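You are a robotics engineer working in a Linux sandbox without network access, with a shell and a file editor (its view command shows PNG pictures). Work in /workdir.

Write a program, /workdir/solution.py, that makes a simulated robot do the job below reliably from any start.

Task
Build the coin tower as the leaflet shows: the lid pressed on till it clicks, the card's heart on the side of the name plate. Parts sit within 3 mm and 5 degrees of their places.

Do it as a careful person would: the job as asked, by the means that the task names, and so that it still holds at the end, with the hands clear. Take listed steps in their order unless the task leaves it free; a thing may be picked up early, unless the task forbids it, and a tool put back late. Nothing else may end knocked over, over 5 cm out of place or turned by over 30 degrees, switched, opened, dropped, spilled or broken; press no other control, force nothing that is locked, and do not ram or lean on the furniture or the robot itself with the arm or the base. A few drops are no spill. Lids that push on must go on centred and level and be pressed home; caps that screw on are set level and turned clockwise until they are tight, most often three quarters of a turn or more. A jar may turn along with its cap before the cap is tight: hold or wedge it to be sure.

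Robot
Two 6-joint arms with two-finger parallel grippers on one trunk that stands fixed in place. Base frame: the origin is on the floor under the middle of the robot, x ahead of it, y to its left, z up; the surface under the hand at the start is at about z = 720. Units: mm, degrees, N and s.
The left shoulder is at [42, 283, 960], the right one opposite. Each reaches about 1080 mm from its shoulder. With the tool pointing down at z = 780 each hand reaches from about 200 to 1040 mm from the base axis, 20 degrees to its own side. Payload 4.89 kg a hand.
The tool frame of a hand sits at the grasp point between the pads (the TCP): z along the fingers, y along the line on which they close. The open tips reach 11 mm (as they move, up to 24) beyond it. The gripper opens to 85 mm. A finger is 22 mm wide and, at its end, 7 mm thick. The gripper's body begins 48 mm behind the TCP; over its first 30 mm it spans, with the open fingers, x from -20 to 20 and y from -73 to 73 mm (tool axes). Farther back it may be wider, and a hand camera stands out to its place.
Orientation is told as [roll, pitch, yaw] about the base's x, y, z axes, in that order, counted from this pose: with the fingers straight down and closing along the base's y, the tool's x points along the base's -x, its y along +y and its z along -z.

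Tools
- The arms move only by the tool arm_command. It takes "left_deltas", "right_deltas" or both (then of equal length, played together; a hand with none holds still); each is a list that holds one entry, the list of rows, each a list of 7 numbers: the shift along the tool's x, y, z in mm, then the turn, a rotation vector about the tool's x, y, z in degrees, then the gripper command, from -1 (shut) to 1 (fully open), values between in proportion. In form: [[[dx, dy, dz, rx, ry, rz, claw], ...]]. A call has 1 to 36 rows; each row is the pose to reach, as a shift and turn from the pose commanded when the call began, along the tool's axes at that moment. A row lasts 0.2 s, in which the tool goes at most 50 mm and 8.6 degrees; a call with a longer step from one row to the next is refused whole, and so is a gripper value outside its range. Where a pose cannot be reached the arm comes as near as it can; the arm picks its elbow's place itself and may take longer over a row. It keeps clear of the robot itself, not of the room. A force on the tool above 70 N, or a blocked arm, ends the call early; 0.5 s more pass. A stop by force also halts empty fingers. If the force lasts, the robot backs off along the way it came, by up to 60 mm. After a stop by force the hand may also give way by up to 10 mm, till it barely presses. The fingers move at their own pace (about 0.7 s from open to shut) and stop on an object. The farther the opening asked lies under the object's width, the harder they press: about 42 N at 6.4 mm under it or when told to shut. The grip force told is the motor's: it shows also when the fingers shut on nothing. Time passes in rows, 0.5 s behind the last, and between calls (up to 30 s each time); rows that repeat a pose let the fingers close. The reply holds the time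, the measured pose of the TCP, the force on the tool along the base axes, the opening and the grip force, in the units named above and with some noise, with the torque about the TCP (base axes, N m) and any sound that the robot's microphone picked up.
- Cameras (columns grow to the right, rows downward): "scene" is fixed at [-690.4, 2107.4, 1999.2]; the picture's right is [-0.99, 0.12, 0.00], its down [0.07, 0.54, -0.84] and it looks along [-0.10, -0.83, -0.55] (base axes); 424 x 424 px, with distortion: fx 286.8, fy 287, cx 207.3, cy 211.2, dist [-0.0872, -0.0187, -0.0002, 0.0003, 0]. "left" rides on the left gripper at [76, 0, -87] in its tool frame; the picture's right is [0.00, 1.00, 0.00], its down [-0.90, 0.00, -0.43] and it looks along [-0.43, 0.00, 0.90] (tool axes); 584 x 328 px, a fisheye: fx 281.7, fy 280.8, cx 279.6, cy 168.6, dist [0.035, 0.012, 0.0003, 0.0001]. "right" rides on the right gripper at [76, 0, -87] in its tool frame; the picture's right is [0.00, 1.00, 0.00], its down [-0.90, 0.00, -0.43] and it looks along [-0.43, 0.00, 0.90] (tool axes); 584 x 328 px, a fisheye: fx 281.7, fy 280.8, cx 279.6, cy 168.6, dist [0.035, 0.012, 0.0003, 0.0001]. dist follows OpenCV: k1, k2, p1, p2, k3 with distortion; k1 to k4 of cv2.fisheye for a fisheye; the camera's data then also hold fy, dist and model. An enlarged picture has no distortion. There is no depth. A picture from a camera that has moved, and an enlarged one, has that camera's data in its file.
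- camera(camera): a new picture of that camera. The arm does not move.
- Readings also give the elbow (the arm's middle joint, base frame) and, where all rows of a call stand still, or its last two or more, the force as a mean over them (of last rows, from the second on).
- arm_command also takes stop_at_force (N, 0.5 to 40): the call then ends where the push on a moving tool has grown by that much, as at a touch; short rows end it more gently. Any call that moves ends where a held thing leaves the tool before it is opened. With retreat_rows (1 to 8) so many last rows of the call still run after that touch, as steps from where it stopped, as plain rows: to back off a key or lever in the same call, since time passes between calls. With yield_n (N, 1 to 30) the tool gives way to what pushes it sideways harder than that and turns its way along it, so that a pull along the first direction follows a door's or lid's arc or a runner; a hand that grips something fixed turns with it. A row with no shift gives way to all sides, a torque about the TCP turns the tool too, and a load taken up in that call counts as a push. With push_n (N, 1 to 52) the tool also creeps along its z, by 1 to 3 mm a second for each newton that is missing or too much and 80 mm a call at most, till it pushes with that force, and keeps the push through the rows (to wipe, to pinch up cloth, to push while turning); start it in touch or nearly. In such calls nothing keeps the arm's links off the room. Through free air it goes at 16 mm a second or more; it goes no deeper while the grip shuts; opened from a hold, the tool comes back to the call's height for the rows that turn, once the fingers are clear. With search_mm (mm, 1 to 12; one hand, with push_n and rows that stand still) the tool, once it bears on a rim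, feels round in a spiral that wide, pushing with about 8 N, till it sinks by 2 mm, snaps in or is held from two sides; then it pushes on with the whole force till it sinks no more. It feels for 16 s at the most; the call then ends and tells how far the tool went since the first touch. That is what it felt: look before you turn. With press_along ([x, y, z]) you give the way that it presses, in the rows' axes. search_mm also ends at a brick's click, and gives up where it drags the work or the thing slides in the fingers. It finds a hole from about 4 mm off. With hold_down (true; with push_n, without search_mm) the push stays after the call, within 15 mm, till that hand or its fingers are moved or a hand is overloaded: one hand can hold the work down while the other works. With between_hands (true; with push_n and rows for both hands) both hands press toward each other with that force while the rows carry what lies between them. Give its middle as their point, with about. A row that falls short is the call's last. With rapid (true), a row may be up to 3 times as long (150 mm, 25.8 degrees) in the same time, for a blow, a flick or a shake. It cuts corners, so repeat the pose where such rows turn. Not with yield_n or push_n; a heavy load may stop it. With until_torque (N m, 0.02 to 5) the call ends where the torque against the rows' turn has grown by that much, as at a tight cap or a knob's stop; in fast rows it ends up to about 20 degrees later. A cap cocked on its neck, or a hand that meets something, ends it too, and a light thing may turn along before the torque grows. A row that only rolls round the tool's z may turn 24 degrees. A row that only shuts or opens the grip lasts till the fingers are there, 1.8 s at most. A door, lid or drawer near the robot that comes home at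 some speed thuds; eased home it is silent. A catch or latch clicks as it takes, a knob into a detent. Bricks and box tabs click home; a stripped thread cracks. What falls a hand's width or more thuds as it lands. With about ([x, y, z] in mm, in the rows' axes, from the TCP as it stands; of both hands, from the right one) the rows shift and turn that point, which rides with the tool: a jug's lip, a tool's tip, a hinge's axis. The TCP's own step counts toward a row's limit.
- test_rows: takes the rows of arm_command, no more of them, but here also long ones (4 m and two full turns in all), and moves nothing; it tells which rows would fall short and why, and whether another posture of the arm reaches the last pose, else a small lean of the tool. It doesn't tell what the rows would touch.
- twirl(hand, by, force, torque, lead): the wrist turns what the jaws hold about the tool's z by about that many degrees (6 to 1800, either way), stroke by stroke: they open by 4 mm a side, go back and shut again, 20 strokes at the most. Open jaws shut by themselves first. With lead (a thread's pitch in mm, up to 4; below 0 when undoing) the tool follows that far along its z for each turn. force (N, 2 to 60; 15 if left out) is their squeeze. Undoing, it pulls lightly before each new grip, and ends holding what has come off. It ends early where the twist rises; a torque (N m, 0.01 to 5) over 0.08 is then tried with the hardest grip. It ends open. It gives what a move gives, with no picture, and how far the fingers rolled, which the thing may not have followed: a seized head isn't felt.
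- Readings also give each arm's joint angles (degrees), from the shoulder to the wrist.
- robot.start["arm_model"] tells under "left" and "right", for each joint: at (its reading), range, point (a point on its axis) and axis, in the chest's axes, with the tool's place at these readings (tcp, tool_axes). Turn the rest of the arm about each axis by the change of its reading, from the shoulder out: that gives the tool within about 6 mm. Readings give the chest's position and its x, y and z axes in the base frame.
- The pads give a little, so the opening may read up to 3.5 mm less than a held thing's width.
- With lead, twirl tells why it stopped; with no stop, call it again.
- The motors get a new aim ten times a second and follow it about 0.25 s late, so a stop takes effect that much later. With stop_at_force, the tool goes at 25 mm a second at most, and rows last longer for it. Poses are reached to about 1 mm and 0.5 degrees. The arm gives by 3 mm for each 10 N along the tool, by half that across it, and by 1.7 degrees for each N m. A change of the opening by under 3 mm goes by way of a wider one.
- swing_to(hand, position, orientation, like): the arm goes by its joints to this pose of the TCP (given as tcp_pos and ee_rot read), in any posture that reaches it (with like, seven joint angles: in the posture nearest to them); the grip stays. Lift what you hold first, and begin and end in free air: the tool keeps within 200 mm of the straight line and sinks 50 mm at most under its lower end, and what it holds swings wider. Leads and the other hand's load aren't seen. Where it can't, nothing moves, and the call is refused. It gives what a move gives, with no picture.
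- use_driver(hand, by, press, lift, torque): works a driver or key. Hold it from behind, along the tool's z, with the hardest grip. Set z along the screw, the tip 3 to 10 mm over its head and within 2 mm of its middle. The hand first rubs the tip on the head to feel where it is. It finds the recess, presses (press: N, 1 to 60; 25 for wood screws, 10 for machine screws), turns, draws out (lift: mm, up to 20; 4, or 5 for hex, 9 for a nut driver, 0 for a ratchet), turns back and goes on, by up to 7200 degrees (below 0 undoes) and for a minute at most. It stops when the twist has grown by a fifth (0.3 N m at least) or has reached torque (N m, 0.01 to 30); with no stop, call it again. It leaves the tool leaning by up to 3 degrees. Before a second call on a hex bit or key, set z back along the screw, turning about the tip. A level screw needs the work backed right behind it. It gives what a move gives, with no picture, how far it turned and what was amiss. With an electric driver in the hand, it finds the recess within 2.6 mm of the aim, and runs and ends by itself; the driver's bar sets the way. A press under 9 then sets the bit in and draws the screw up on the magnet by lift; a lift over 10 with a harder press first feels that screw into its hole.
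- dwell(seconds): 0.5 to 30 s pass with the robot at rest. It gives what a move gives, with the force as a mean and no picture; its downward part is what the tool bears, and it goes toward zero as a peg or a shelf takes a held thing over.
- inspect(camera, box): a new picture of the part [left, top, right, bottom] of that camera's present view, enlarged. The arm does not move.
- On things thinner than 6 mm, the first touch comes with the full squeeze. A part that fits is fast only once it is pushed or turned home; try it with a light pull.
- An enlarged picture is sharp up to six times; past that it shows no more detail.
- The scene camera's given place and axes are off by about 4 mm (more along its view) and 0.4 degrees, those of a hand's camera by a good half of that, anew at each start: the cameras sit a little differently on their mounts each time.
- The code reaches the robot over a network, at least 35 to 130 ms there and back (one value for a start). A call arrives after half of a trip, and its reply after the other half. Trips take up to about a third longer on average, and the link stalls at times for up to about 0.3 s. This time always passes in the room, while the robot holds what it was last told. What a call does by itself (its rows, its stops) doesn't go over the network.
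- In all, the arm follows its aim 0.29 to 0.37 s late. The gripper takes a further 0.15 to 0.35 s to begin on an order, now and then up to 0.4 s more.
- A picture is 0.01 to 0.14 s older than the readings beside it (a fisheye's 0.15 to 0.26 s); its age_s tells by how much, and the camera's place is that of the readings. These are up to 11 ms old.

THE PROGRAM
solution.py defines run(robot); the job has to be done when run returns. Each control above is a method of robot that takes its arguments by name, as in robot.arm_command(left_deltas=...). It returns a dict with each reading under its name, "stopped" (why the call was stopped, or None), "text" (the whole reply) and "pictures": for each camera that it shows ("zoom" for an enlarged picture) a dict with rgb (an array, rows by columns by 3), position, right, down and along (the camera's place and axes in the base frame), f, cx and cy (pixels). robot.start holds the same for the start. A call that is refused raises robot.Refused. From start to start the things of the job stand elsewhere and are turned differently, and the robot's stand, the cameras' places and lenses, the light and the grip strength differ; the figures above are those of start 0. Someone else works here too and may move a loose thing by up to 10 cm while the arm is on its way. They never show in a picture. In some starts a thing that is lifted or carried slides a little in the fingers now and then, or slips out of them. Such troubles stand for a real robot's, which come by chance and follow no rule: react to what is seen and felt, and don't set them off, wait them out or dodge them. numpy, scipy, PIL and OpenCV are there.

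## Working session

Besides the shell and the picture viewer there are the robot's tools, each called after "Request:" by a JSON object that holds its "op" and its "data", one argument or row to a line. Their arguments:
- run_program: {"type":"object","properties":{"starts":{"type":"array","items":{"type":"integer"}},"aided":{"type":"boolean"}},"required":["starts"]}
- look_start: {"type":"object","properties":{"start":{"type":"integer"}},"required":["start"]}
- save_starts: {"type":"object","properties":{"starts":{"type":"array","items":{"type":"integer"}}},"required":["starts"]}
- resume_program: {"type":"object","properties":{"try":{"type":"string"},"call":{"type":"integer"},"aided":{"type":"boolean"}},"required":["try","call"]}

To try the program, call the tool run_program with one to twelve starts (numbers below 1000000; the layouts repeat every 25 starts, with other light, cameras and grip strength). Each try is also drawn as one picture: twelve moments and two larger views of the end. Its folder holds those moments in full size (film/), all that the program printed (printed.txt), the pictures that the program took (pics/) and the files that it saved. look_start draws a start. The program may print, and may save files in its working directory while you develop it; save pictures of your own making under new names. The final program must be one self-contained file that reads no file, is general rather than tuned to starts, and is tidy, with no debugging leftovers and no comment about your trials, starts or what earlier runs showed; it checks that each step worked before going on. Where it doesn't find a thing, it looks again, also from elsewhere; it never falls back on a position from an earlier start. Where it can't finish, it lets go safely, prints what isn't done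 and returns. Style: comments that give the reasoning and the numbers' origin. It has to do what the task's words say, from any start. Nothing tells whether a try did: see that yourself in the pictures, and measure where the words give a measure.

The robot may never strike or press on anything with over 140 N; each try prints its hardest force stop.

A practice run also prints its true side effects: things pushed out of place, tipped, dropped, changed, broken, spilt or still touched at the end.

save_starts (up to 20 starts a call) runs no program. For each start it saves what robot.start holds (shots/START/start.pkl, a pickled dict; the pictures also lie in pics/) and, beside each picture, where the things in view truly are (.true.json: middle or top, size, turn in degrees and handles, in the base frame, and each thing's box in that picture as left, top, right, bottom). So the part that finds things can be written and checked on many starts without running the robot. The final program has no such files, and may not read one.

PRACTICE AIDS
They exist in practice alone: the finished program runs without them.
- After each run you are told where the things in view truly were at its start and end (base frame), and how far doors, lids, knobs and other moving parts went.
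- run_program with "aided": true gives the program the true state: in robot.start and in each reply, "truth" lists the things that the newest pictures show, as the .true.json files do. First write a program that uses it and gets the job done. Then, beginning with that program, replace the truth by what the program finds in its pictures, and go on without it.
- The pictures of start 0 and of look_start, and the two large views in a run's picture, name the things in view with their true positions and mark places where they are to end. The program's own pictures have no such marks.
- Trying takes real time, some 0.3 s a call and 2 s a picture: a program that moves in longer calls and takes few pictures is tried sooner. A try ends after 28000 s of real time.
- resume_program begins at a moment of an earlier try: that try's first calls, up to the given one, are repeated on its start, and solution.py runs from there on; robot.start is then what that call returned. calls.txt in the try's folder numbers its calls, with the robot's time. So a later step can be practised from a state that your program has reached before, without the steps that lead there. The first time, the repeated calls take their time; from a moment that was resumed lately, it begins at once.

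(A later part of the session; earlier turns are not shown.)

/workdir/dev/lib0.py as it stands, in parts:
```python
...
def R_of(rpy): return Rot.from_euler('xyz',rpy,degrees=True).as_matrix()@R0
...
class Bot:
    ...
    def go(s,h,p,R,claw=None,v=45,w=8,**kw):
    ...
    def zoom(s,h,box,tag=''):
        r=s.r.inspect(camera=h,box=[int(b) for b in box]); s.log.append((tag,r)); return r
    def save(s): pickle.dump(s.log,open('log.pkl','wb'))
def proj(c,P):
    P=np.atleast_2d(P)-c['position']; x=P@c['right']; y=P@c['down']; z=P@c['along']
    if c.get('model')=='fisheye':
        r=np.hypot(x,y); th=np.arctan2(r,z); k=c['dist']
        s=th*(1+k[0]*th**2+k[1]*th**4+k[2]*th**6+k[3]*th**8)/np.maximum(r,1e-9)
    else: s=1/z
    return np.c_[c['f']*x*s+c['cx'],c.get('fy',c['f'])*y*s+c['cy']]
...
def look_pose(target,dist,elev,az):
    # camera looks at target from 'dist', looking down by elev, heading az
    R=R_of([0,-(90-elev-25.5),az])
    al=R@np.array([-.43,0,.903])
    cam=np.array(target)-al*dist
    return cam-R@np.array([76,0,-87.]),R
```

```bash
cd /workdir; cat > tile.py <<'E'
import sys,cv2,numpy as np
# tile.py out cols scale rot files...
out=sys.argv[1]; cols=int(sys.argv[2]); sc=float(sys.argv[3]); rot=int(sys.argv[4]); fs=sys.argv[5:]
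ims=[]
for f in fs:
    im=cv2.imread(f)
    if rot: im=im[::-1,::-1].copy()
    if sc!=1: im=cv2.resize(im,None,fx=sc,fy=sc,interpolation=cv2.INTER_AREA if sc<1 else cv2.INTER_CUBIC)
    cv2.putText(im,f.split('/')[-1][:-4],(3,12),0,.4,(255,0,255),1)
    ims.append(im)
H=max(i.shape[0] for i in ims); W=max(i.shape[1] for i in ims)
ims=[np.pad(i,((0,H-i.shape[0]),(0,W-i.shape[1]),(0,0))) for i in ims]
while len(ims)%cols: ims.append(ims[0]*0)
cv2.imwrite(out,np.vstack([np.hstack(ims[i:i+cols]) for i in range(0,len(ims),cols)]))
E
ls runs/005_start0/pics; python3 tile.py pics/a.png 2 1 1 runs/005_start0/pics/0{07,08,09,10}_zoom.png;  python3 tile.py pics/b.png 3 1 1 runs/005_start{1,13}/pics/006_zoom.png runs/005_start7/pics/003_right.png
```

```text
000_left.json
000_left.png
000_right.json
000_right.png
000_scene.json
000_scene.png
003_right.json
003_right.png
006_right.json
006_right.png
007_zoom.json
007_zoom.png
008_zoom.json
008_zoom.png
009_zoom.json
009_zoom.png
010_zoom.json
010_zoom.png
011_zoom.json
011_zoom.png[ WARN:0@0.008] global loadsave.cpp:275 findDecoder imread_('runs/005_start1/pics/006_zoom.png'): can't open/read file: check file path/integrity
Traceback (most recent call last):
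  File "/workdir/tile.py", line 7, in <module>
    if rot: im=im[::-1,::-1].copy()
               ~~^^^^^^^^^^^
TypeError: 'NoneType' object is not subscriptable
```

View /workdir/pics/a.png

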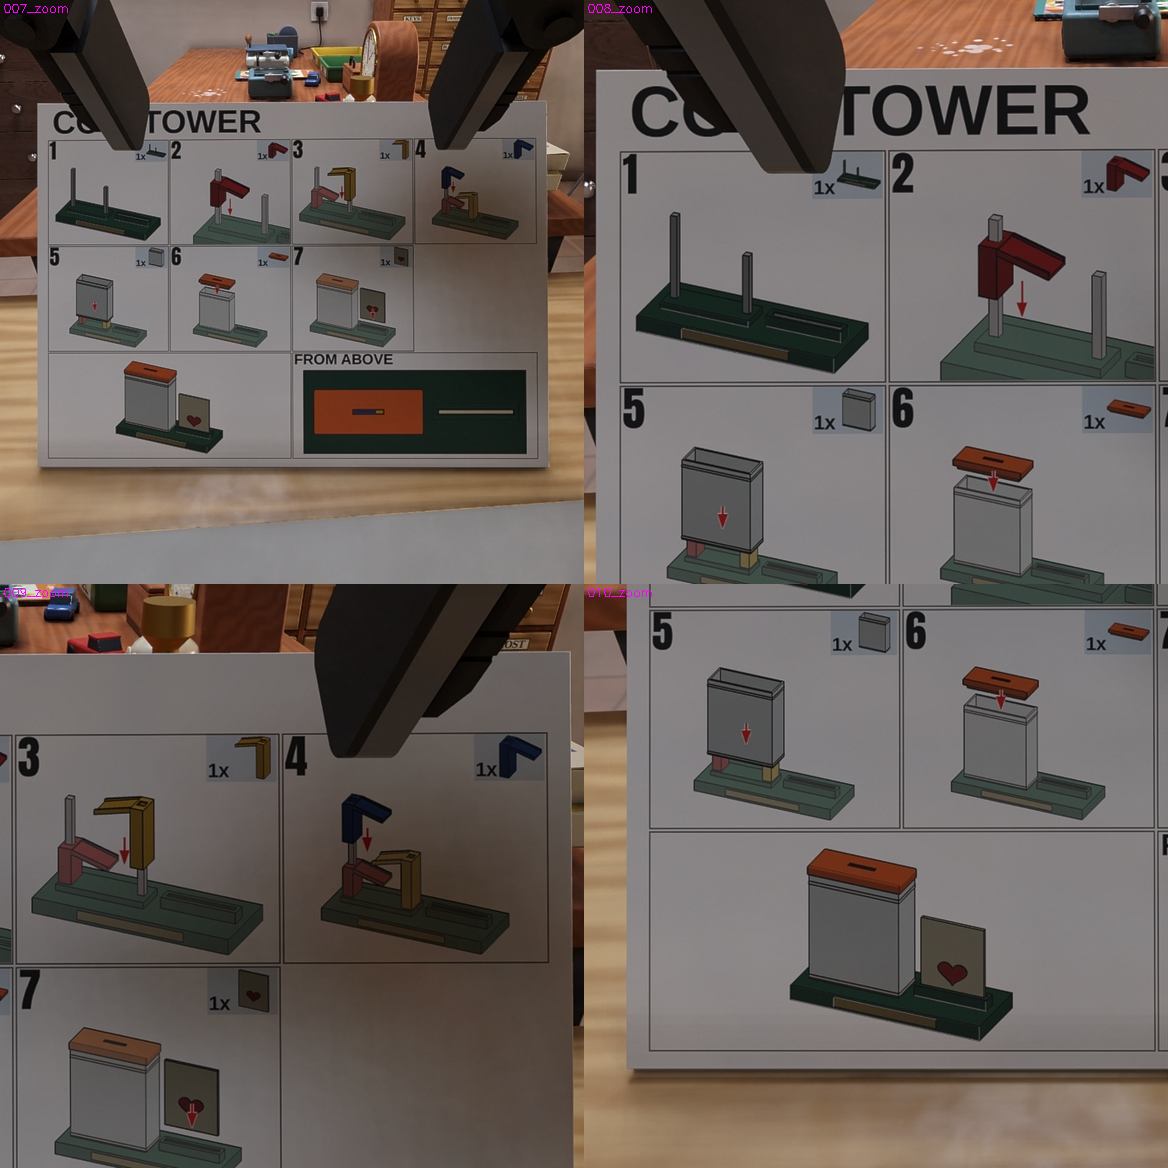

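View /workdir/pics/b.png

```text
The path /workdir/pics/b.png does not exist. Please provide a valid path.
```

```bash
cd /workdir; python3 tile.py pics/b.png 3 0.8 1 runs/005_start{1,13}/pics/007_zoom.png runs/005_start7/pics/003_right.png
cat dev/lib0.py > solution.py; cat >> solution.py <<'E'
def shot(b,h,c,dist,elev,az,rad,tag):
    p,R=look_pose(c,dist,elev,az)
    b.go(h,p,R)
    b.r.dwell(seconds=0.6)
    cam=b.cam(h,tag+'_full')['pictures'][h]
    q=proj(cam,c)[0]; w=rad/dist*282
    b.zoom(h,[q[0]-w,q[1]-w,q[0]+w,q[1]+w],tag)
def run(robot):
    b=Bot(robot)
    T={t['name']:t for t in robot.start['truth']}
    C=lambda n:np.array(T[n]['centre'])
    b.go('left',[500,450,1100],R_of([0,0,0]))
    for el,az in [(90,0),(45,0),(45,60),(45,-60),(40,120)]:
        shot(b,'right',C('yellow coin ramp'),300,el,az,60,'yellow')
    for el,az in [(50,60),(45,0),(45,-50),(85,0)]:
        shot(b,'right',C('slotted lid'),330,el,az,75,'lid')
    for el,az in [(85,0),(40,0),(40,60)]:
        shot(b,'right',C('heart card'),320,el,az,75,'card')
    for el,az in [(40,60),(40,0),(85,0)]:
        shot(b,'right',C('coin tower base')+[0,50,-20],330,el,az,90,'base')
        shot(b,'right',C('coin tower base')+[0,-60,-40],330,el,az,75,'base')
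    b.go('right',[450,-450,1100],R_of([0,0,0]))
    for el,az in [(85,0),(40,0),(40,-60),(30,-90)]:
        shot(b,'left',C('clear case'),330,el,az,100,'case')
    for el,az in [(45,-90),(45,0),(85,0)]:
        shot(b,'left',C('blue coin ramp'),330,el,az,55,'blue')
    for el,az in [(85,0),(60,-60),(60,-120)]:
        shot(b,'left',C('red coin ramp'),330,el,az,55,'red')
    b.save()
E
```

```text
(no output)
```

View /workdir/pics/b.png

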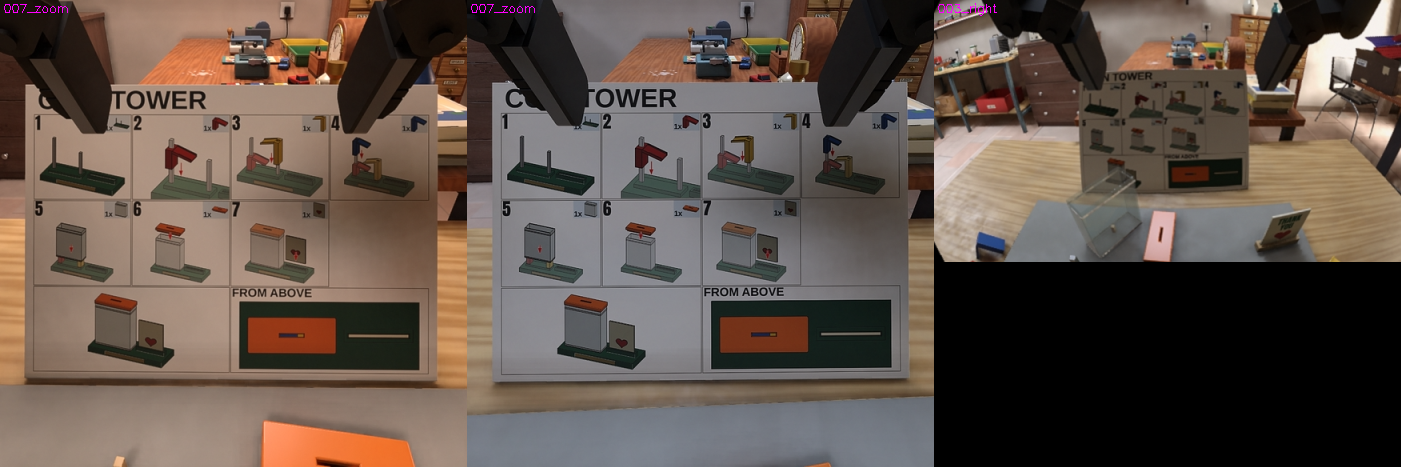

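Request:
{"op": "run_program", "data": {
  "starts": [0],
  "aided": true
}}

```text
start 0: the program ran to its end; ended at 101 s after 114 calls; force stops 0; side effects: none; picture: runs/006_start0/film.png
truly, at the start (base frame, mm): red coin ramp middle [427.0, 30.0, 732.0], turned -168.0 degrees; yellow coin ramp middle [567.0, -296.0, 769.0], turned -13.0 degrees; blue coin ramp middle [669.0, 261.0, 732.0], turned 90.0 degrees; clear case middle [503.0, 166.0, 799.0], turned 88.0 degrees; heart card middle [650.0, -345.0, 782.0], turned -84.0 degrees; slotted lid middle [617.0, -438.0, 735.0], turned 178.0 degrees; coin tower base middle [555.0, -110.0, 798.0], turned -90.0 degrees; grey job board middle [620.0, -110.0, 736.0], turned -90.0 degrees; coin tower leaflet middle [896.0, -178.0, 853.0], turned -94.0 degrees
truly, at the end (base frame, mm): red coin ramp middle [427.0, 30.0, 732.0], turned -168.0 degrees; yellow coin ramp middle [567.0, -296.0, 769.0], turned -13.0 degrees; blue coin ramp middle [669.0, 261.0, 732.0], turned 90.0 degrees; clear case middle [503.0, 166.0, 799.0], turned 88.0 degrees; heart card middle [650.0, -345.0, 782.0], turned -84.0 degrees; slotted lid middle [617.0, -438.0, 735.0], turned 178.0 degrees; coin tower base middle [555.0, -110.0, 798.0], turned -90.0 degrees; grey job board middle [620.0, -110.0, 736.0], turned -90.0 degrees
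truly, parts that move: brown mailer left outer wall turns from 90 (shut) to 0 (open) degrees: -0 at the start, -0 to -0 on the way, -0 at the end
e []
go right [ 511. -200.  925.] [  0. -19. -60.] -> [510.6, -198.0, 922.5] [-0.1, -19.7, -59.9] None []
go right [ 629. -404.  914.] [  0. -24. 120.] -> [630.2, -404.3, 914.2] [-0.2, -24.8, 120.2] None []
go right [ 559. -539.  923.] [  0. -15.  60.] -> [559.3, -538.4, 923.3] [0.1, -14.4, 59.7] None []
go right [ 484. -438.  912.] [  0. -19.   0.] -> [482.1, -437.8, 912.4] [-0.1, -19.6, 0.2] None []
go right [ 532. -336.  912.] [  0. -19. -50.] -> [532.2, -338.1, 909.8] [-0.2, -19.5, -49.8] None []
go right [ 629. -438.  956.] [ 0. 21.  0.] -> [628.6, -433.9, 958.0] [0.2, 20.2, -0.2] None []
go right [ 663. -345.  993.] [ 0. 21.  0.] -> [662.4, -346.8, 993.2] [-0.1, 20.7, 0.2] None []
go right [ 510. -345.  940.] [  0. -25.   0.] -> [512.2, -344.7, 937.2] [-0.2, -24.7, 0.3] None []
go right [ 580. -466.  940.] [  0. -25.  60.] -> [580.9, -467.4, 940.9] [0.3, -24.7, 59.7] None []
go right [ 481. -188.  943.] [  0. -25.  60.] -> [480.5, -185.0, 942.3] [0.1, -24.3, 59.9] None []
go right [ 481. -298.  923.] [  0. -25.  60.] -> [481.3, -300.5, 924.6] [0.2, -24.6, 59.9] None []
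go right [408. -60. 943.] [  0. -25.   0.] -> [405.6, -59.6, 938.5] [-0.4, -24.7, 0.3] None []
go right [ 408. -170.  923.] [  0. -25.   0.] -> [408.9, -171.2, 921.6] [0.6, -24.7, -0.4] None []
go right [567. -60. 999.] [ 0. 21.  0.] -> [565.8, -60.0, 996.4] [-0.5, 20.8, -0.3] None []
go right [ 567. -170.  979.] [ 0. 21.  0.] -> [570.1, -169.0, 979.5] [0.2, 20.3, 0.4] None []
go right [ 450 -450 1100] [0. 0. 0.] -> [446.8, -449.7, 1102.5] [0.0, 0.1, 0.0] None []
go left [ 515.  166. 1020.] [ 0. 21.  0.] -> [515.8, 164.4, 1019.1] [0.4, 20.5, 0.2] None []
go left [356. 166. 964.] [  0. -25.   0.] -> [356.5, 166.0, 961.5] [-0.6, -24.5, 0.2] None []
go left [429. 294. 964.] [  0. -25. -60.] -> [432.0, 295.6, 965.1] [0.1, -24.5, -60.3] None []
go left [503. 340. 936.] [ -0. -35. -90.] -> [501.0, 338.3, 934.5] [0.1, -34.4, -89.8] None []
go left [669. 394. 909.] [ -0. -19. -90.] -> [670.3, 396.8, 911.7] [-0.1, -19.5, -89.9] None []
go left [536. 261. 909.] [  0. -19.   0.] -> [535.3, 260.6, 907.2] [-0.1, -19.6, 0.0] None []
go left [681. 261. 953.] [ 0. 21.  0.] -> [679.9, 260.1, 955.1] [0.1, 20.5, -0.1] None []
go left [439.  30. 953.] [ 0. 21.  0.] -> [439.8, 27.2, 948.8] [0.2, 20.4, -0.1] None []
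go left [386. 101. 937.] [  0.  -4. -60.] -> [385.8, 101.8, 938.1] [-0.3, -4.4, -59.6] None []
go left [468. 101. 937.] [   0.   -4. -120.] -> [467.7, 100.9, 937.8] [-0.2, -4.5, -120.3] None []
```

```bash
cd /workdir; F=($(ls runs/006_start0/pics/*zoom.png)); echo ${#F[@]}; python3 tile.py pics/a.png 4 0.68 1 ${F[@]:0:5} ${F[@]:22:6} ${F[@]:5:1};  python3 tile.py pics/b.png 4 0.68 1 ${F[@]:6:12}; python3 tile.py pics/c.png 2 1 1 ${F[@]:18:4}
```

```text
28
```

View /workdir/pics/a.png

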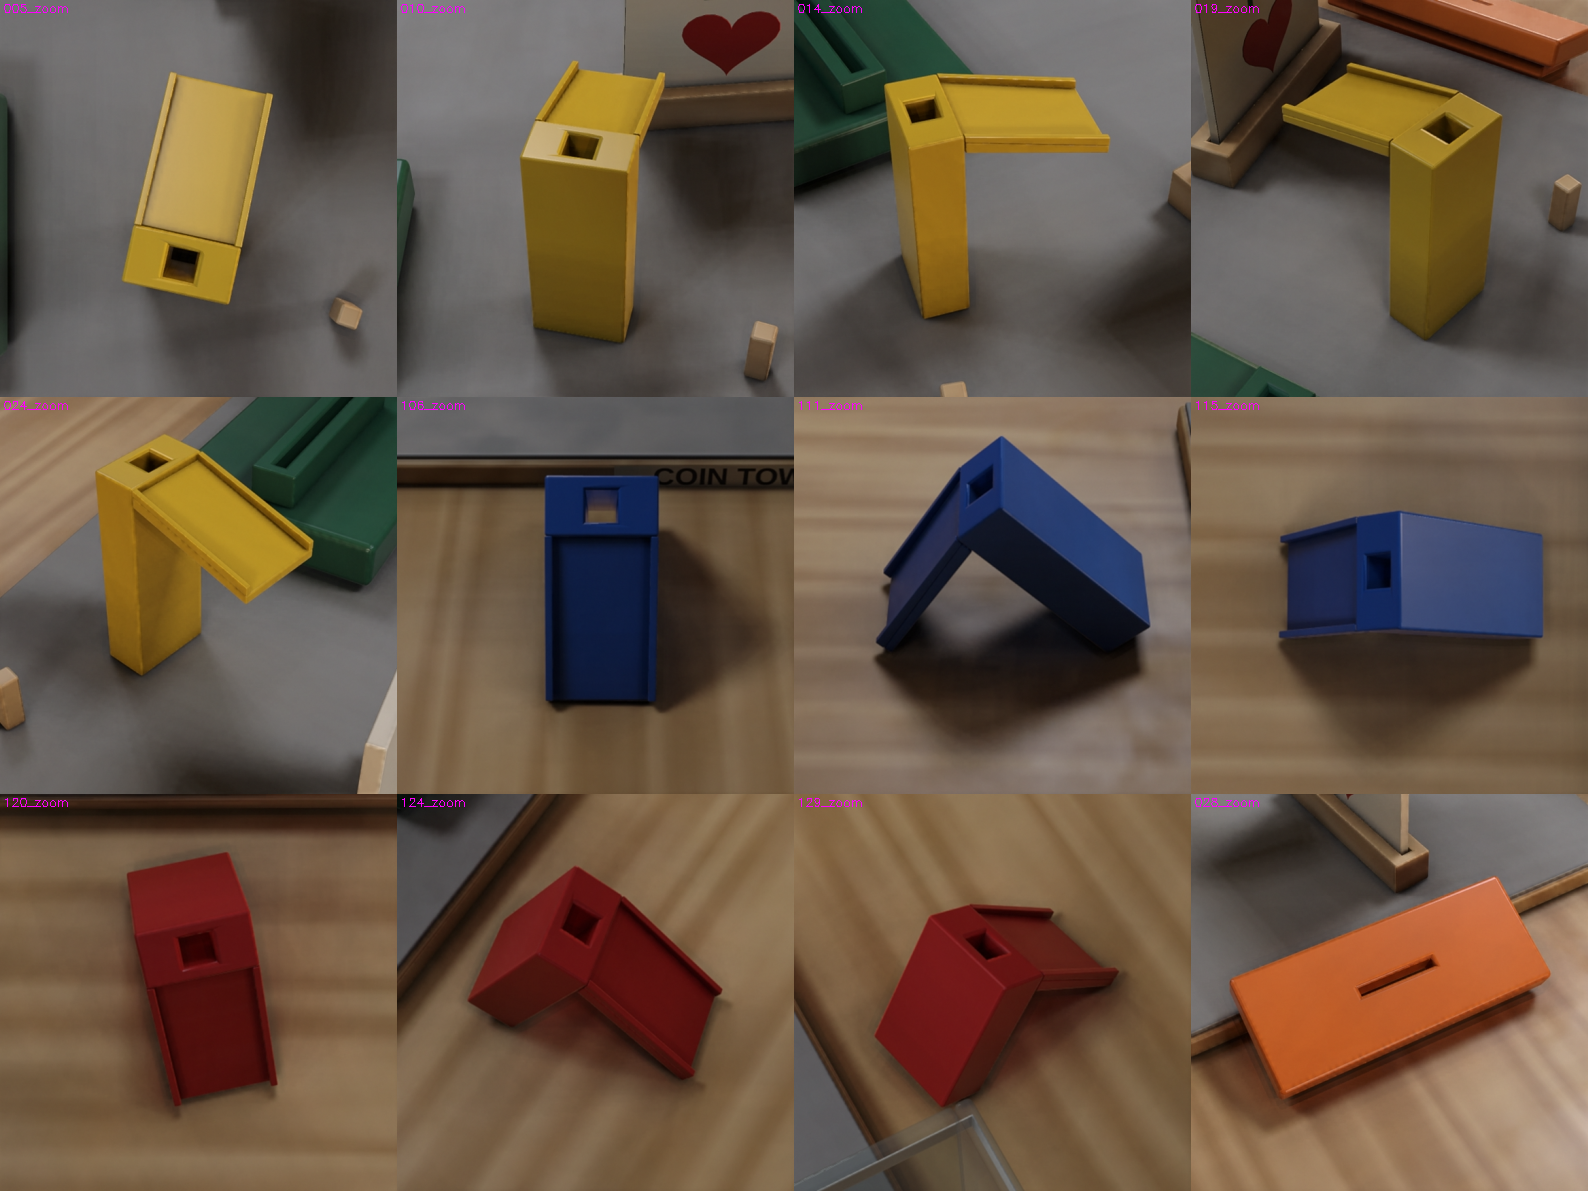

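View /workdir/pics/b.png

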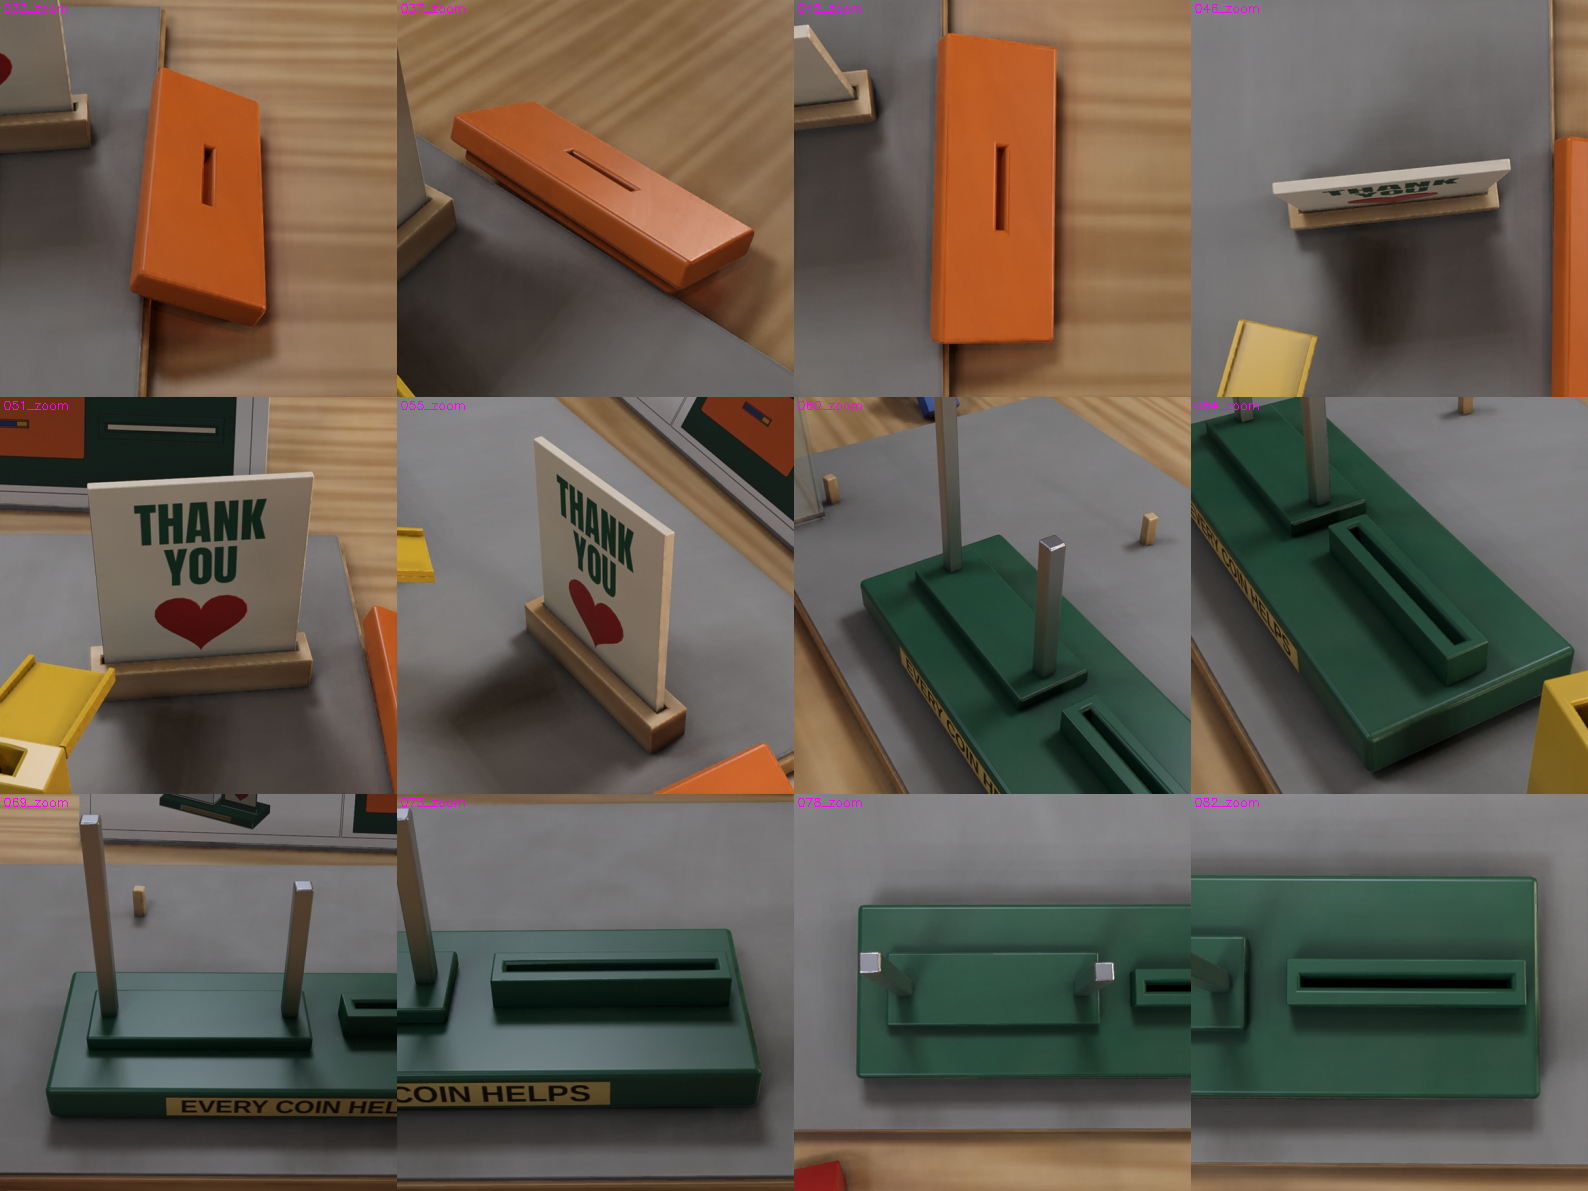

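View /workdir/pics/c.png

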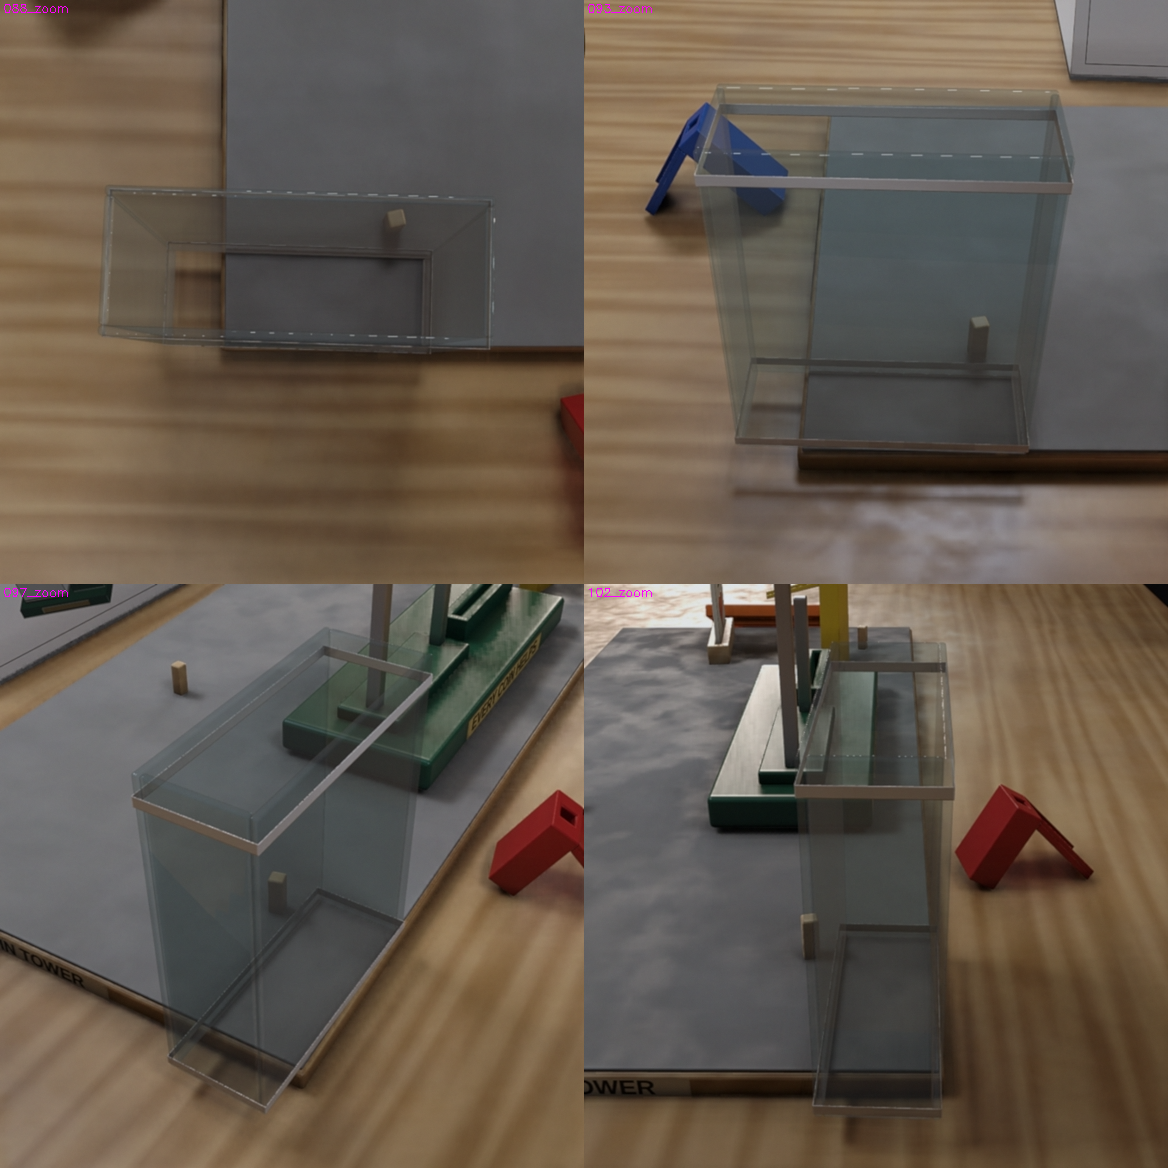

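```bash
cd /workdir; python3 - <<'E'
import importlib
for m in ['torch','sklearn','matplotlib','numba','mujoco','skimage','pyflakes']:
    try: importlib.import_module(m); print(m,'ok')
    except Exception as e: print(m,'no')
E
cat > dev/tri.py <<'E'
import pickle,numpy as np
L=[(t,r['pictures']['zoom']) for t,r in pickle.load(open('runs/006_start0/log.pkl','rb')) if 'zoom' in r['pictures']]
def ray(i,u,v,cols=4,sc=.68):
    W=round(584*sc)
    c=L[i][1]; u=583-(u%W)/sc; v=583-(v%W)/sc
    d=c['along']+c['right']*(u-c['cx'])/c['f']+c['down']*(v-c['cy'])/c['f']
    return c['position'],d/np.linalg.norm(d)
def tri(*obs,sc=.68):
    A=np.zeros((3,3));b=np.zeros(3)
    for o in obs:
        p,d=ray(*o,sc=sc); M=np.eye(3)-np.outer(d,d); A+=M;b+=M@p
    return np.linalg.solve(A,b)
if __name__=='__main__':
    for i,(t,c) in enumerate(L): print(i,t,c['f'])
    B=np.array([555,-110,732])
    print('short top',tri((12,1051,543),(14,303,886),(16,1104,971))-B)
    print('tall top',tri((14,90,819),(16,870,962))-B)
    print('plinth c',tri((12,1021,697),(14,311,1037),(16,1099,1024))-B)
    print('plinth c',tri((12,916,570),(14,88,1037),(16,889,1024))-B)
    print('slab c',tri((13,1370,742),(15,760,1071),(17,1539,1096))-B)
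    print('slot c',tri((13,1452,661),(15,731,977),(17,1525,1004))-B)
    print('slot c',tri((13,1329,524),(15,492,979),(17,1288,1004))-B)
    print('slot c',tri((13,1362,513),(15,494,954),(17,1288,960))-B)
    print('peg',tri((12,1149,516),(14,139,889))-B)
    print('peg',tri((0,348,315),(1,764,328),(3,1567,182))-B)
    print('peg',tri((18,396,217),(19,979,321),(20,277,877),sc=1)-B)
    print('yellow back',tri((0,123,281),(1,521,157),(3,1501,114)), tri((0,231,303),(1,630,171),(3,1466,93)))
    print('yellow front',tri((0,134,226),(1,535,121),(3,1391,145)))
    print('yellow rail tip',tri((0,171,73),(1,573,62),(3,1284,106)))
    print('holder',tri((10,312,659),(11,686,713),(9,1500,203))-B,tri((10,90,671),(11,526,606))-B)
E
python3 dev/tri.py
```

```text
torch no
sklearn no
matplotlib no
numba no
mujoco ok
skimage no
pyflakes no
0 yellow 1428.6
1 yellow 1416.2
2 yellow 1416.2
3 yellow 1416.2
4 yellow 1416.2
5 lid 1241.4
6 lid 1230.8
7 lid 1241.4
8 lid 1239.0
9 card 1201.5
10 card 1201.5
11 card 1200.3
12 base 1016.5
13 base 1240.2
14 base 1019.6
15 base 1230.8
16 base 1017.3
17 base 1240.2
18 case 911.5
19 case 905.3
20 case 904.0
21 case 906.5
22 blue 1715.4
23 blue 1715.4
24 blue 1715.4
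25 red 1715.4
26 red 1715.4
27 red 1715.4
short top [  1.88405048   5.45686791 102.47390477]
tall top [  2.67348805  92.22199823 131.76558092]
plinth c [-15.82784148  -3.3944973   32.62092248]
plinth c [-15.65253661 100.35195442  31.17455779]
slab c [ -41.09884449 -119.64501759   22.49081819]
slot c [  -5.42500306 -112.55252031   36.46165679]
slot c [ -6.6679224  -22.46315704  38.22322394]
slot c [  9.61894757 -21.81725248  37.61302009]
peg [133.09615561  87.46623573  22.07910435]
peg [ -27.77311826 -235.57660158   21.72332052]
peg [-19.71585064 231.74887729  20.34664045]
yellow back [ 535.66129791 -280.5436943   821.01381927] [ 541.60708322 -305.16760348  809.34686256]
yellow front [ 558.08974308 -279.69238487  807.17965451]
yellow rail tip [ 600.49887331 -289.45741848  795.79530495]
holder [  99.05765833 -283.38871433   17.71636267] [  84.30101829 -192.22576143   17.4355658 ]
```

```bash
cd /workdir; cat > dev/vis0.py <<'E'
import numpy as np, cv2
from scipy.spatial.transform import Rotation as Rot
def unit(v):
    v=np.asarray(v,float); return v/np.maximum(np.linalg.norm(v,axis=-1,keepdims=True),1e-12)
def rot(v): return Rot.from_rotvec(v,degrees=True).as_matrix()
def frame(p=(0,0,0),R=None):
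    T=np.eye(4); T[:3,3]=p
    if R is not None: T[:3,:3]=R
    return T
def apply(T,P): return np.asarray(P,float)@T[:3,:3].T+T[:3,3]
inv=np.linalg.inv
class Prism:
    def __init__(s,xz,y0,y1):
        xz=np.array(xz,float); n=len(xz)
        a=np.c_[xz[:,0],np.full(n,y0),xz[:,1]]; b=a+[0,y1-y0,0]
        s.verts=np.r_[a,b]
        side=unit(np.cross(np.roll(a,-1,0)-a,[0,1,0]))
        side*=np.sign(np.sum(side*(a-a.mean(0)),1))[:,None]
        s.normals=np.r_[side,[[0,-1,0],[0,1,0]]]; s.offsets=np.r_[np.sum(side*a,1),-y0,y1]
        s.edges=[]
        for i in range(n):
            j=(i+1)%n
            s.edges+=[(a[i],a[j],side[i],(0,-1,0)),(b[i],b[j],side[i],(0,1,0)),(a[j],b[j],side[i],side[j])]
    def depth(s,P): return (P@s.normals.T-s.offsets).max(-1)
    def blocks(s,P,eye):
        d=(eye-P)@s.normals.T; gap=s.offsets-.05-P@s.normals.T
        t=gap/np.where(np.abs(d)<1e-9,1e-9,d)
        return np.maximum(np.where(d<=-1e-9,t,-np.inf).max(1),0)<np.minimum(np.where(d>-1e-9,t,np.inf).min(1),1)
def box(x0,x1,y0,y1,z0,z1): return Prism([(x0,z0),(x1,z0),(x1,z1),(x0,z1)],y0,y1)
def rim(pts,up,flat=False):
    pts=np.array(pts,float); out=[]
    for a,b in zip(pts,np.roll(pts,-1,0)):
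        n=unit(np.cross(b-a,up)); n*=np.sign(n@(pts.mean(0)-a))
        out.append((a,b,unit(up),unit(up) if flat else n))
    return out
def rect(x0,x1,y0,y1,z): return [(x0,y0,z),(x1,y0,z),(x1,y1,z),(x0,y1,z)]
class Model:
    def __init__(s,solids,lines=(),bevel=.5,step=6,clear=False,idx=None):
        s.solids=solids; s.clear=clear
        E=np.array([e for p in solids for e in p.edges]+list(lines),float)
        bev=np.broadcast_to(bevel,len(solids)+1)
        r=np.r_[np.concatenate([[b]*len(p.edges) for p,b in zip(solids,bev)]),[bev[-1]]*len(lines)]
        own=np.r_[np.concatenate([[k]*len(p.edges) for k,p in enumerate(solids)]),[-1]*len(lines)]
        if idx is None:
            idx=[]
            for k,e in enumerate(E):
                L=np.linalg.norm(e[1]-e[0])
                if L<3.5: continue
                n=max(1,round((L-2)/step)); t=np.linspace(1/L,1-1/L,n+1)
                for t0,t1 in zip(t[:-1],t[1:]):
                    m=e[0]+(e[1]-e[0])*(t0+t1)/2
                    if own[k]<0 or clear or all(p.depth(m)>.05 for j,p in enumerate(solids) if j!=own[k]): idx.append((k,t0,t1))
            idx=np.array(idx)
        s.idx=idx; k=idx[:,0].astype(int); e=E[k]; d=e[:,1]-e[:,0]
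        s.edge=k; s.E=E
        s.mid=e[:,0]+d*idx[:,1:].mean(1)[:,None]; s.half=d*(idx[:,2]-idx[:,1])[:,None]/2
        s.A=e[:,2]; s.B=e[:,3]; s.r=r[k]
    def points(s,eye):
        v=unit(eye-s.mid); a=np.sum(s.A*v,1); b=np.sum(s.B*v,1)
        sil=a*b<0
        out=unit(s.A+s.B); n=unit(np.cross(s.half,v)); n*=np.sign(np.sum(n*out,1))[:,None]
        core=s.mid-s.r[:,None]*(s.A+s.B)/(1+np.sum(s.A*s.B,1))[:,None]
        P=core+s.r[:,None]*np.where(sil[:,None],n,out)
        seen=np.ones(len(P),bool)
        if not s.clear:
            seen=np.maximum(a,b)>.08
            for p in s.solids: seen&=~p.blocks(s.mid,eye)
        seen&=np.abs(np.sum(unit(s.half)*v,1))<.97
        return P,seen,sil
class View:
    def __init__(s,pic,fix=np.eye(4)):
        s.rgb=pic['rgb']; s.f=pic['f']; s.c=np.array([pic['cx'],pic['cy']])
        U,_,V=np.linalg.svd(np.c_[pic['right'],pic['down'],pic['along']])
        s.told=frame(pic['position'],U@V); s.T=s.told@fix
        s.img=cv2.GaussianBlur(s.rgb.astype(np.float32),(0,0),.7)
    @property
    def eye(s): return s.T[:3,3]
    def project(s,P):
        Q=(P-s.eye)@s.T[:3,:3]
        return s.f*Q[...,:2]/Q[...,2:]+s.c
def measure(view,model,T,reach,others=(),K=4):
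    P,seen,sil=model.points(apply(inv(T),view.eye))
    X=apply(T,P); H=model.half@T[:3,:3].T
    for m,To in others:
        Ti=inv(To)
        for p in m.solids: seen&=~p.blocks(apply(Ti,X),apply(Ti,view.eye))
    q=view.project(X); h=view.project(X+H)-q
    seen&=(q>4).all(1)&(q<np.array(view.img.shape[1::-1])-5).all(1)
    i=np.flatnonzero(seen); X,q,h,H=X[i],q[i],h[i],H[i]
    if len(i)==0: return None
    n=unit(h[:,::-1]*[-1,1])
    z=(X-view.eye)@view.T[:3,2]
    G=np.c_[n*view.f,-np.sum(n*(q-view.c),1)]@view.T[:3,:3].T/z[:,None]
    sc=np.linalg.norm(G,axis=1); G/=sc[:,None]
    R=int(np.ceil(reach*np.median(sc)))+2
    o=np.arange(-R,R+1.); a=np.linspace(-.85,.85,7)
    xy=(q[:,None,None]+h[:,None,None]*a[None,:,None,None]+n[:,None,None]*o[None,None,:,None]).astype(np.float32)
    prof=cv2.remap(view.img,xy.reshape(-1,len(o),2),None,cv2.INTER_LINEAR,borderMode=cv2.BORDER_REPLICATE).reshape(len(i),len(a),len(o),3).mean(1)
    g=np.linalg.norm(prof[:,2:]-prof[:,:-2],axis=2)/2
    l,c,r=g[:,:-2],g[:,1:-1],g[:,2:]
    pk=np.where((c>l)&(c>=r),c,0)
    pos=o[2:-2]+.5*(l-r)/np.minimum(l-2*c+r,-1e-6)
    top=np.argsort(-pk,1)[:,:K]
    st=np.take_along_axis(pk,top,1); off=np.where(st>0,np.take_along_axis(pos,top,1),0)/sc[:,None]
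    return dict(i=i,X=X,G=G,off=off,st=st,sil=sil[i],sc=sc)
def assign(m,shift,sigma,m0=4.):
    w=m['st']**2/(m['st']**2+m0**2)*np.exp(-.5*((m['off']-shift[:,None])/sigma)**2)
    ws=w*np.sqrt(m['st'])
    tgt=(ws*m['off']).sum(1)/np.maximum(ws.sum(1),1e-12)
    return tgt,w.max(1)
def nudge(T,d,c):
    R=Rot.from_rotvec(d[3:]).as_matrix()
    return frame(c+d[:3]-R@c,R)@T
def fit(views,model,T,sigmas=(3,2,1.2,.7,.4),others=(),stiff=(.02,)*3+(20,)*3):
    for sg in sigmas:
        ms=[m for m in (measure(v,model,T,max(2.5*sg,1.5),others) for v in views) if m]
        m={k:np.concatenate([x[k] for x in ms]) for k in ms[0]}
        c=m['X'].mean(0); J=np.c_[m['G'],np.cross(m['X']-c,m['G'])]; d=np.zeros(6)
        for it in range(8):
            t,w=assign(m,J@d,sg); w0=w; w=w*np.where(m['sil'],1,.4)
            d=np.linalg.solve(J.T@(J*w[:,None])+np.diag(stiff),J.T@(w*t))
        T=nudge(T,d,c)
    return T,w0.mean()
def draw(view,items,scale=1):
    im=cv2.resize(view.rgb,None,fx=scale,fy=scale,interpolation=cv2.INTER_CUBIC)[...,::-1].copy()
    for model,T in items:
        P,seen,sil=model.points(apply(inv(T),view.eye))
        a=view.project(apply(T,P-model.half*.5)); b=view.project(apply(T,P+model.half*.5))
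        for k in np.flatnonzero(seen):
            f=lambda p:tuple(int(x) for x in np.clip(((p+.5)*scale-.5)*16,-1e6,1e6))
            cv2.line(im,f(a[k]),f(b[k]),(255,255,0) if sil[k] else (255,0,255),1,cv2.LINE_AA,4)
    return im
def sheet(name,ims,cols,scale=1):
    ims=[cv2.resize(i,None,fx=scale,fy=scale,interpolation=cv2.INTER_AREA)[::-1,::-1] for i in ims]
    while len(ims)%cols: ims.append(ims[0]*0)
    cv2.imwrite(name,np.vstack([np.hstack(ims[i:i+cols]) for i in range(0,len(ims),cols)]))
E
cat > dev/dims.py <<'E'
import sys; sys.path.insert(0,'dev')
from vis0 import *
import pickle
def base(d,idx=None):
    S=[box(-d['L'],d['L'],-d['W'],d['W'],0,d['h']),
       box(d['px']-d['pl'],d['px']+d['pl'],-d['pw'],d['pw'],d['h'],d['ph']),
       box(d['t1']-d['s'],d['t1']+d['s'],-d['s'],d['s'],d['ph'],d['h1']),
       box(d['t2']-d['s'],d['t2']+d['s'],-d['s'],d['s'],d['ph'],d['h2']),
       box(d['cx']-d['cl'],d['cx']+d['cl'],-d['cw'],d['cw'],d['h'],d['ch'])]
    return Model(S,rim(rect(d['cx']-d['sl'],d['cx']+d['sl'],-d['sw'],d['sw'],d['ch']),(0,0,1)),[d['b0'],d['b1'],d['b2'],d['b2'],d['b3'],d['b3']],idx=idx)
def ramp(d,H,idx=None):
    k=np.tan(np.radians(d['a'])); c,s=np.cos(np.radians(d['a'])),np.sin(np.radians(d['a'])); x=d['x']; w=d['w']
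    H=H+d['dH']
    top=lambda X:H-k*(X+x)*d['flat']
    o=np.array([x,top(x)+d['dz']]); u=np.array([c,-s]); n=np.array([s,c]); e=o+u*d['len']
    S=[Prism([(-x,0),(x,0),(x,top(x)),(-x,H)],-w,w),
       Prism([o,e,e-n*d['t'],o-n*d['t']],-w,w),
       Prism([o,e,e+n*d['rh'],o+n*d['rh']],-w,-w+d['rw']),
       Prism([o,e,e+n*d['rh'],o+n*d['rh']],w-d['rw'],w)]
    b=d['bore']
    return Model(S,rim([(X,Y,top(X)) for X,Y,_ in rect(-b,b,-b,b,0)],(k*d['flat'],0,1))+rim(rect(-b,b,-b,b,0),(0,0,-1)),[d['b'],.3,.3,.3,d['b']],step=4,idx=idx)
def lid(d,idx=None):
    S=[box(-d['L'],d['L'],-d['W'],d['W'],d['z'],19),box(-d['l'],d['l'],-d['w'],d['w'],d['z0'],d['z'])]
    return Model(S,rim(rect(-d['sl'],d['sl'],-d['sw'],d['sw'],19),(0,0,1)),d['b'],idx=idx)
def card(d,idx=None):
    S=[box(-d['L'],d['L'],-d['W'],d['W'],0,d['H']),box(-d['l'],d['l'],-d['w'],d['w'],0,d['h'])]
    return Model(S,[],[d['b'],d['b2'],0],idx=idx)
D=dict(base=dict(L=120,W=45,h=20,px=-50,pl=52,pw=17,ph=28,t1=-94,t2=-6,s=4,h1=132,h2=102,cx=68,cl=45,cw=8,ch=36,sl=41,sw=3,b0=1.5,b1=1,b2=.7,b3=.7),
       ramp=dict(a=20,x=8,w=15,dH=0,flat=0,dz=-2,len=46,t=3,rh=2,rw=2,bore=4.6,b=.6),
       lid=dict(L=59,W=24,z=8,z0=0,l=53,w=18,sl=16,sw=2,b=1),
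       card=dict(L=40,W=2,H=100,l=46,w=8,h=16,b=.5,b2=.8))
if __name__=='__main__':
    L=[(t,r['pictures']['zoom']) for t,r in pickle.load(open('runs/006_start0/log.pkl','rb')) if 'zoom' in r['pictures']]
    V=[View(p) for t,p in L]
    Rz=lambda a:rot([0,0,a])
    Tb=frame([555,-110,732],Rz(-90)); Ty=frame([567,-296,732],Rz(-13))@frame([-22,0,0]); Tc=frame([650,-345,732],Rz(-84))
    Tl=frame([617,-438,735],Rz(178)@rot([-23,0,0]))@frame([0,0,-9.5])
    items=[(base(D['base']),Tb),(ramp(D['ramp'],75),Ty),(card(D['card']),Tc),(lid(D['lid']),Tl)]
    sheet('pics/a.png',[draw(V[i],items) for i in (2,4,7,12,14,17)],3,.9)
E
python3 dev/dims.py
```

```text
(no output)
```

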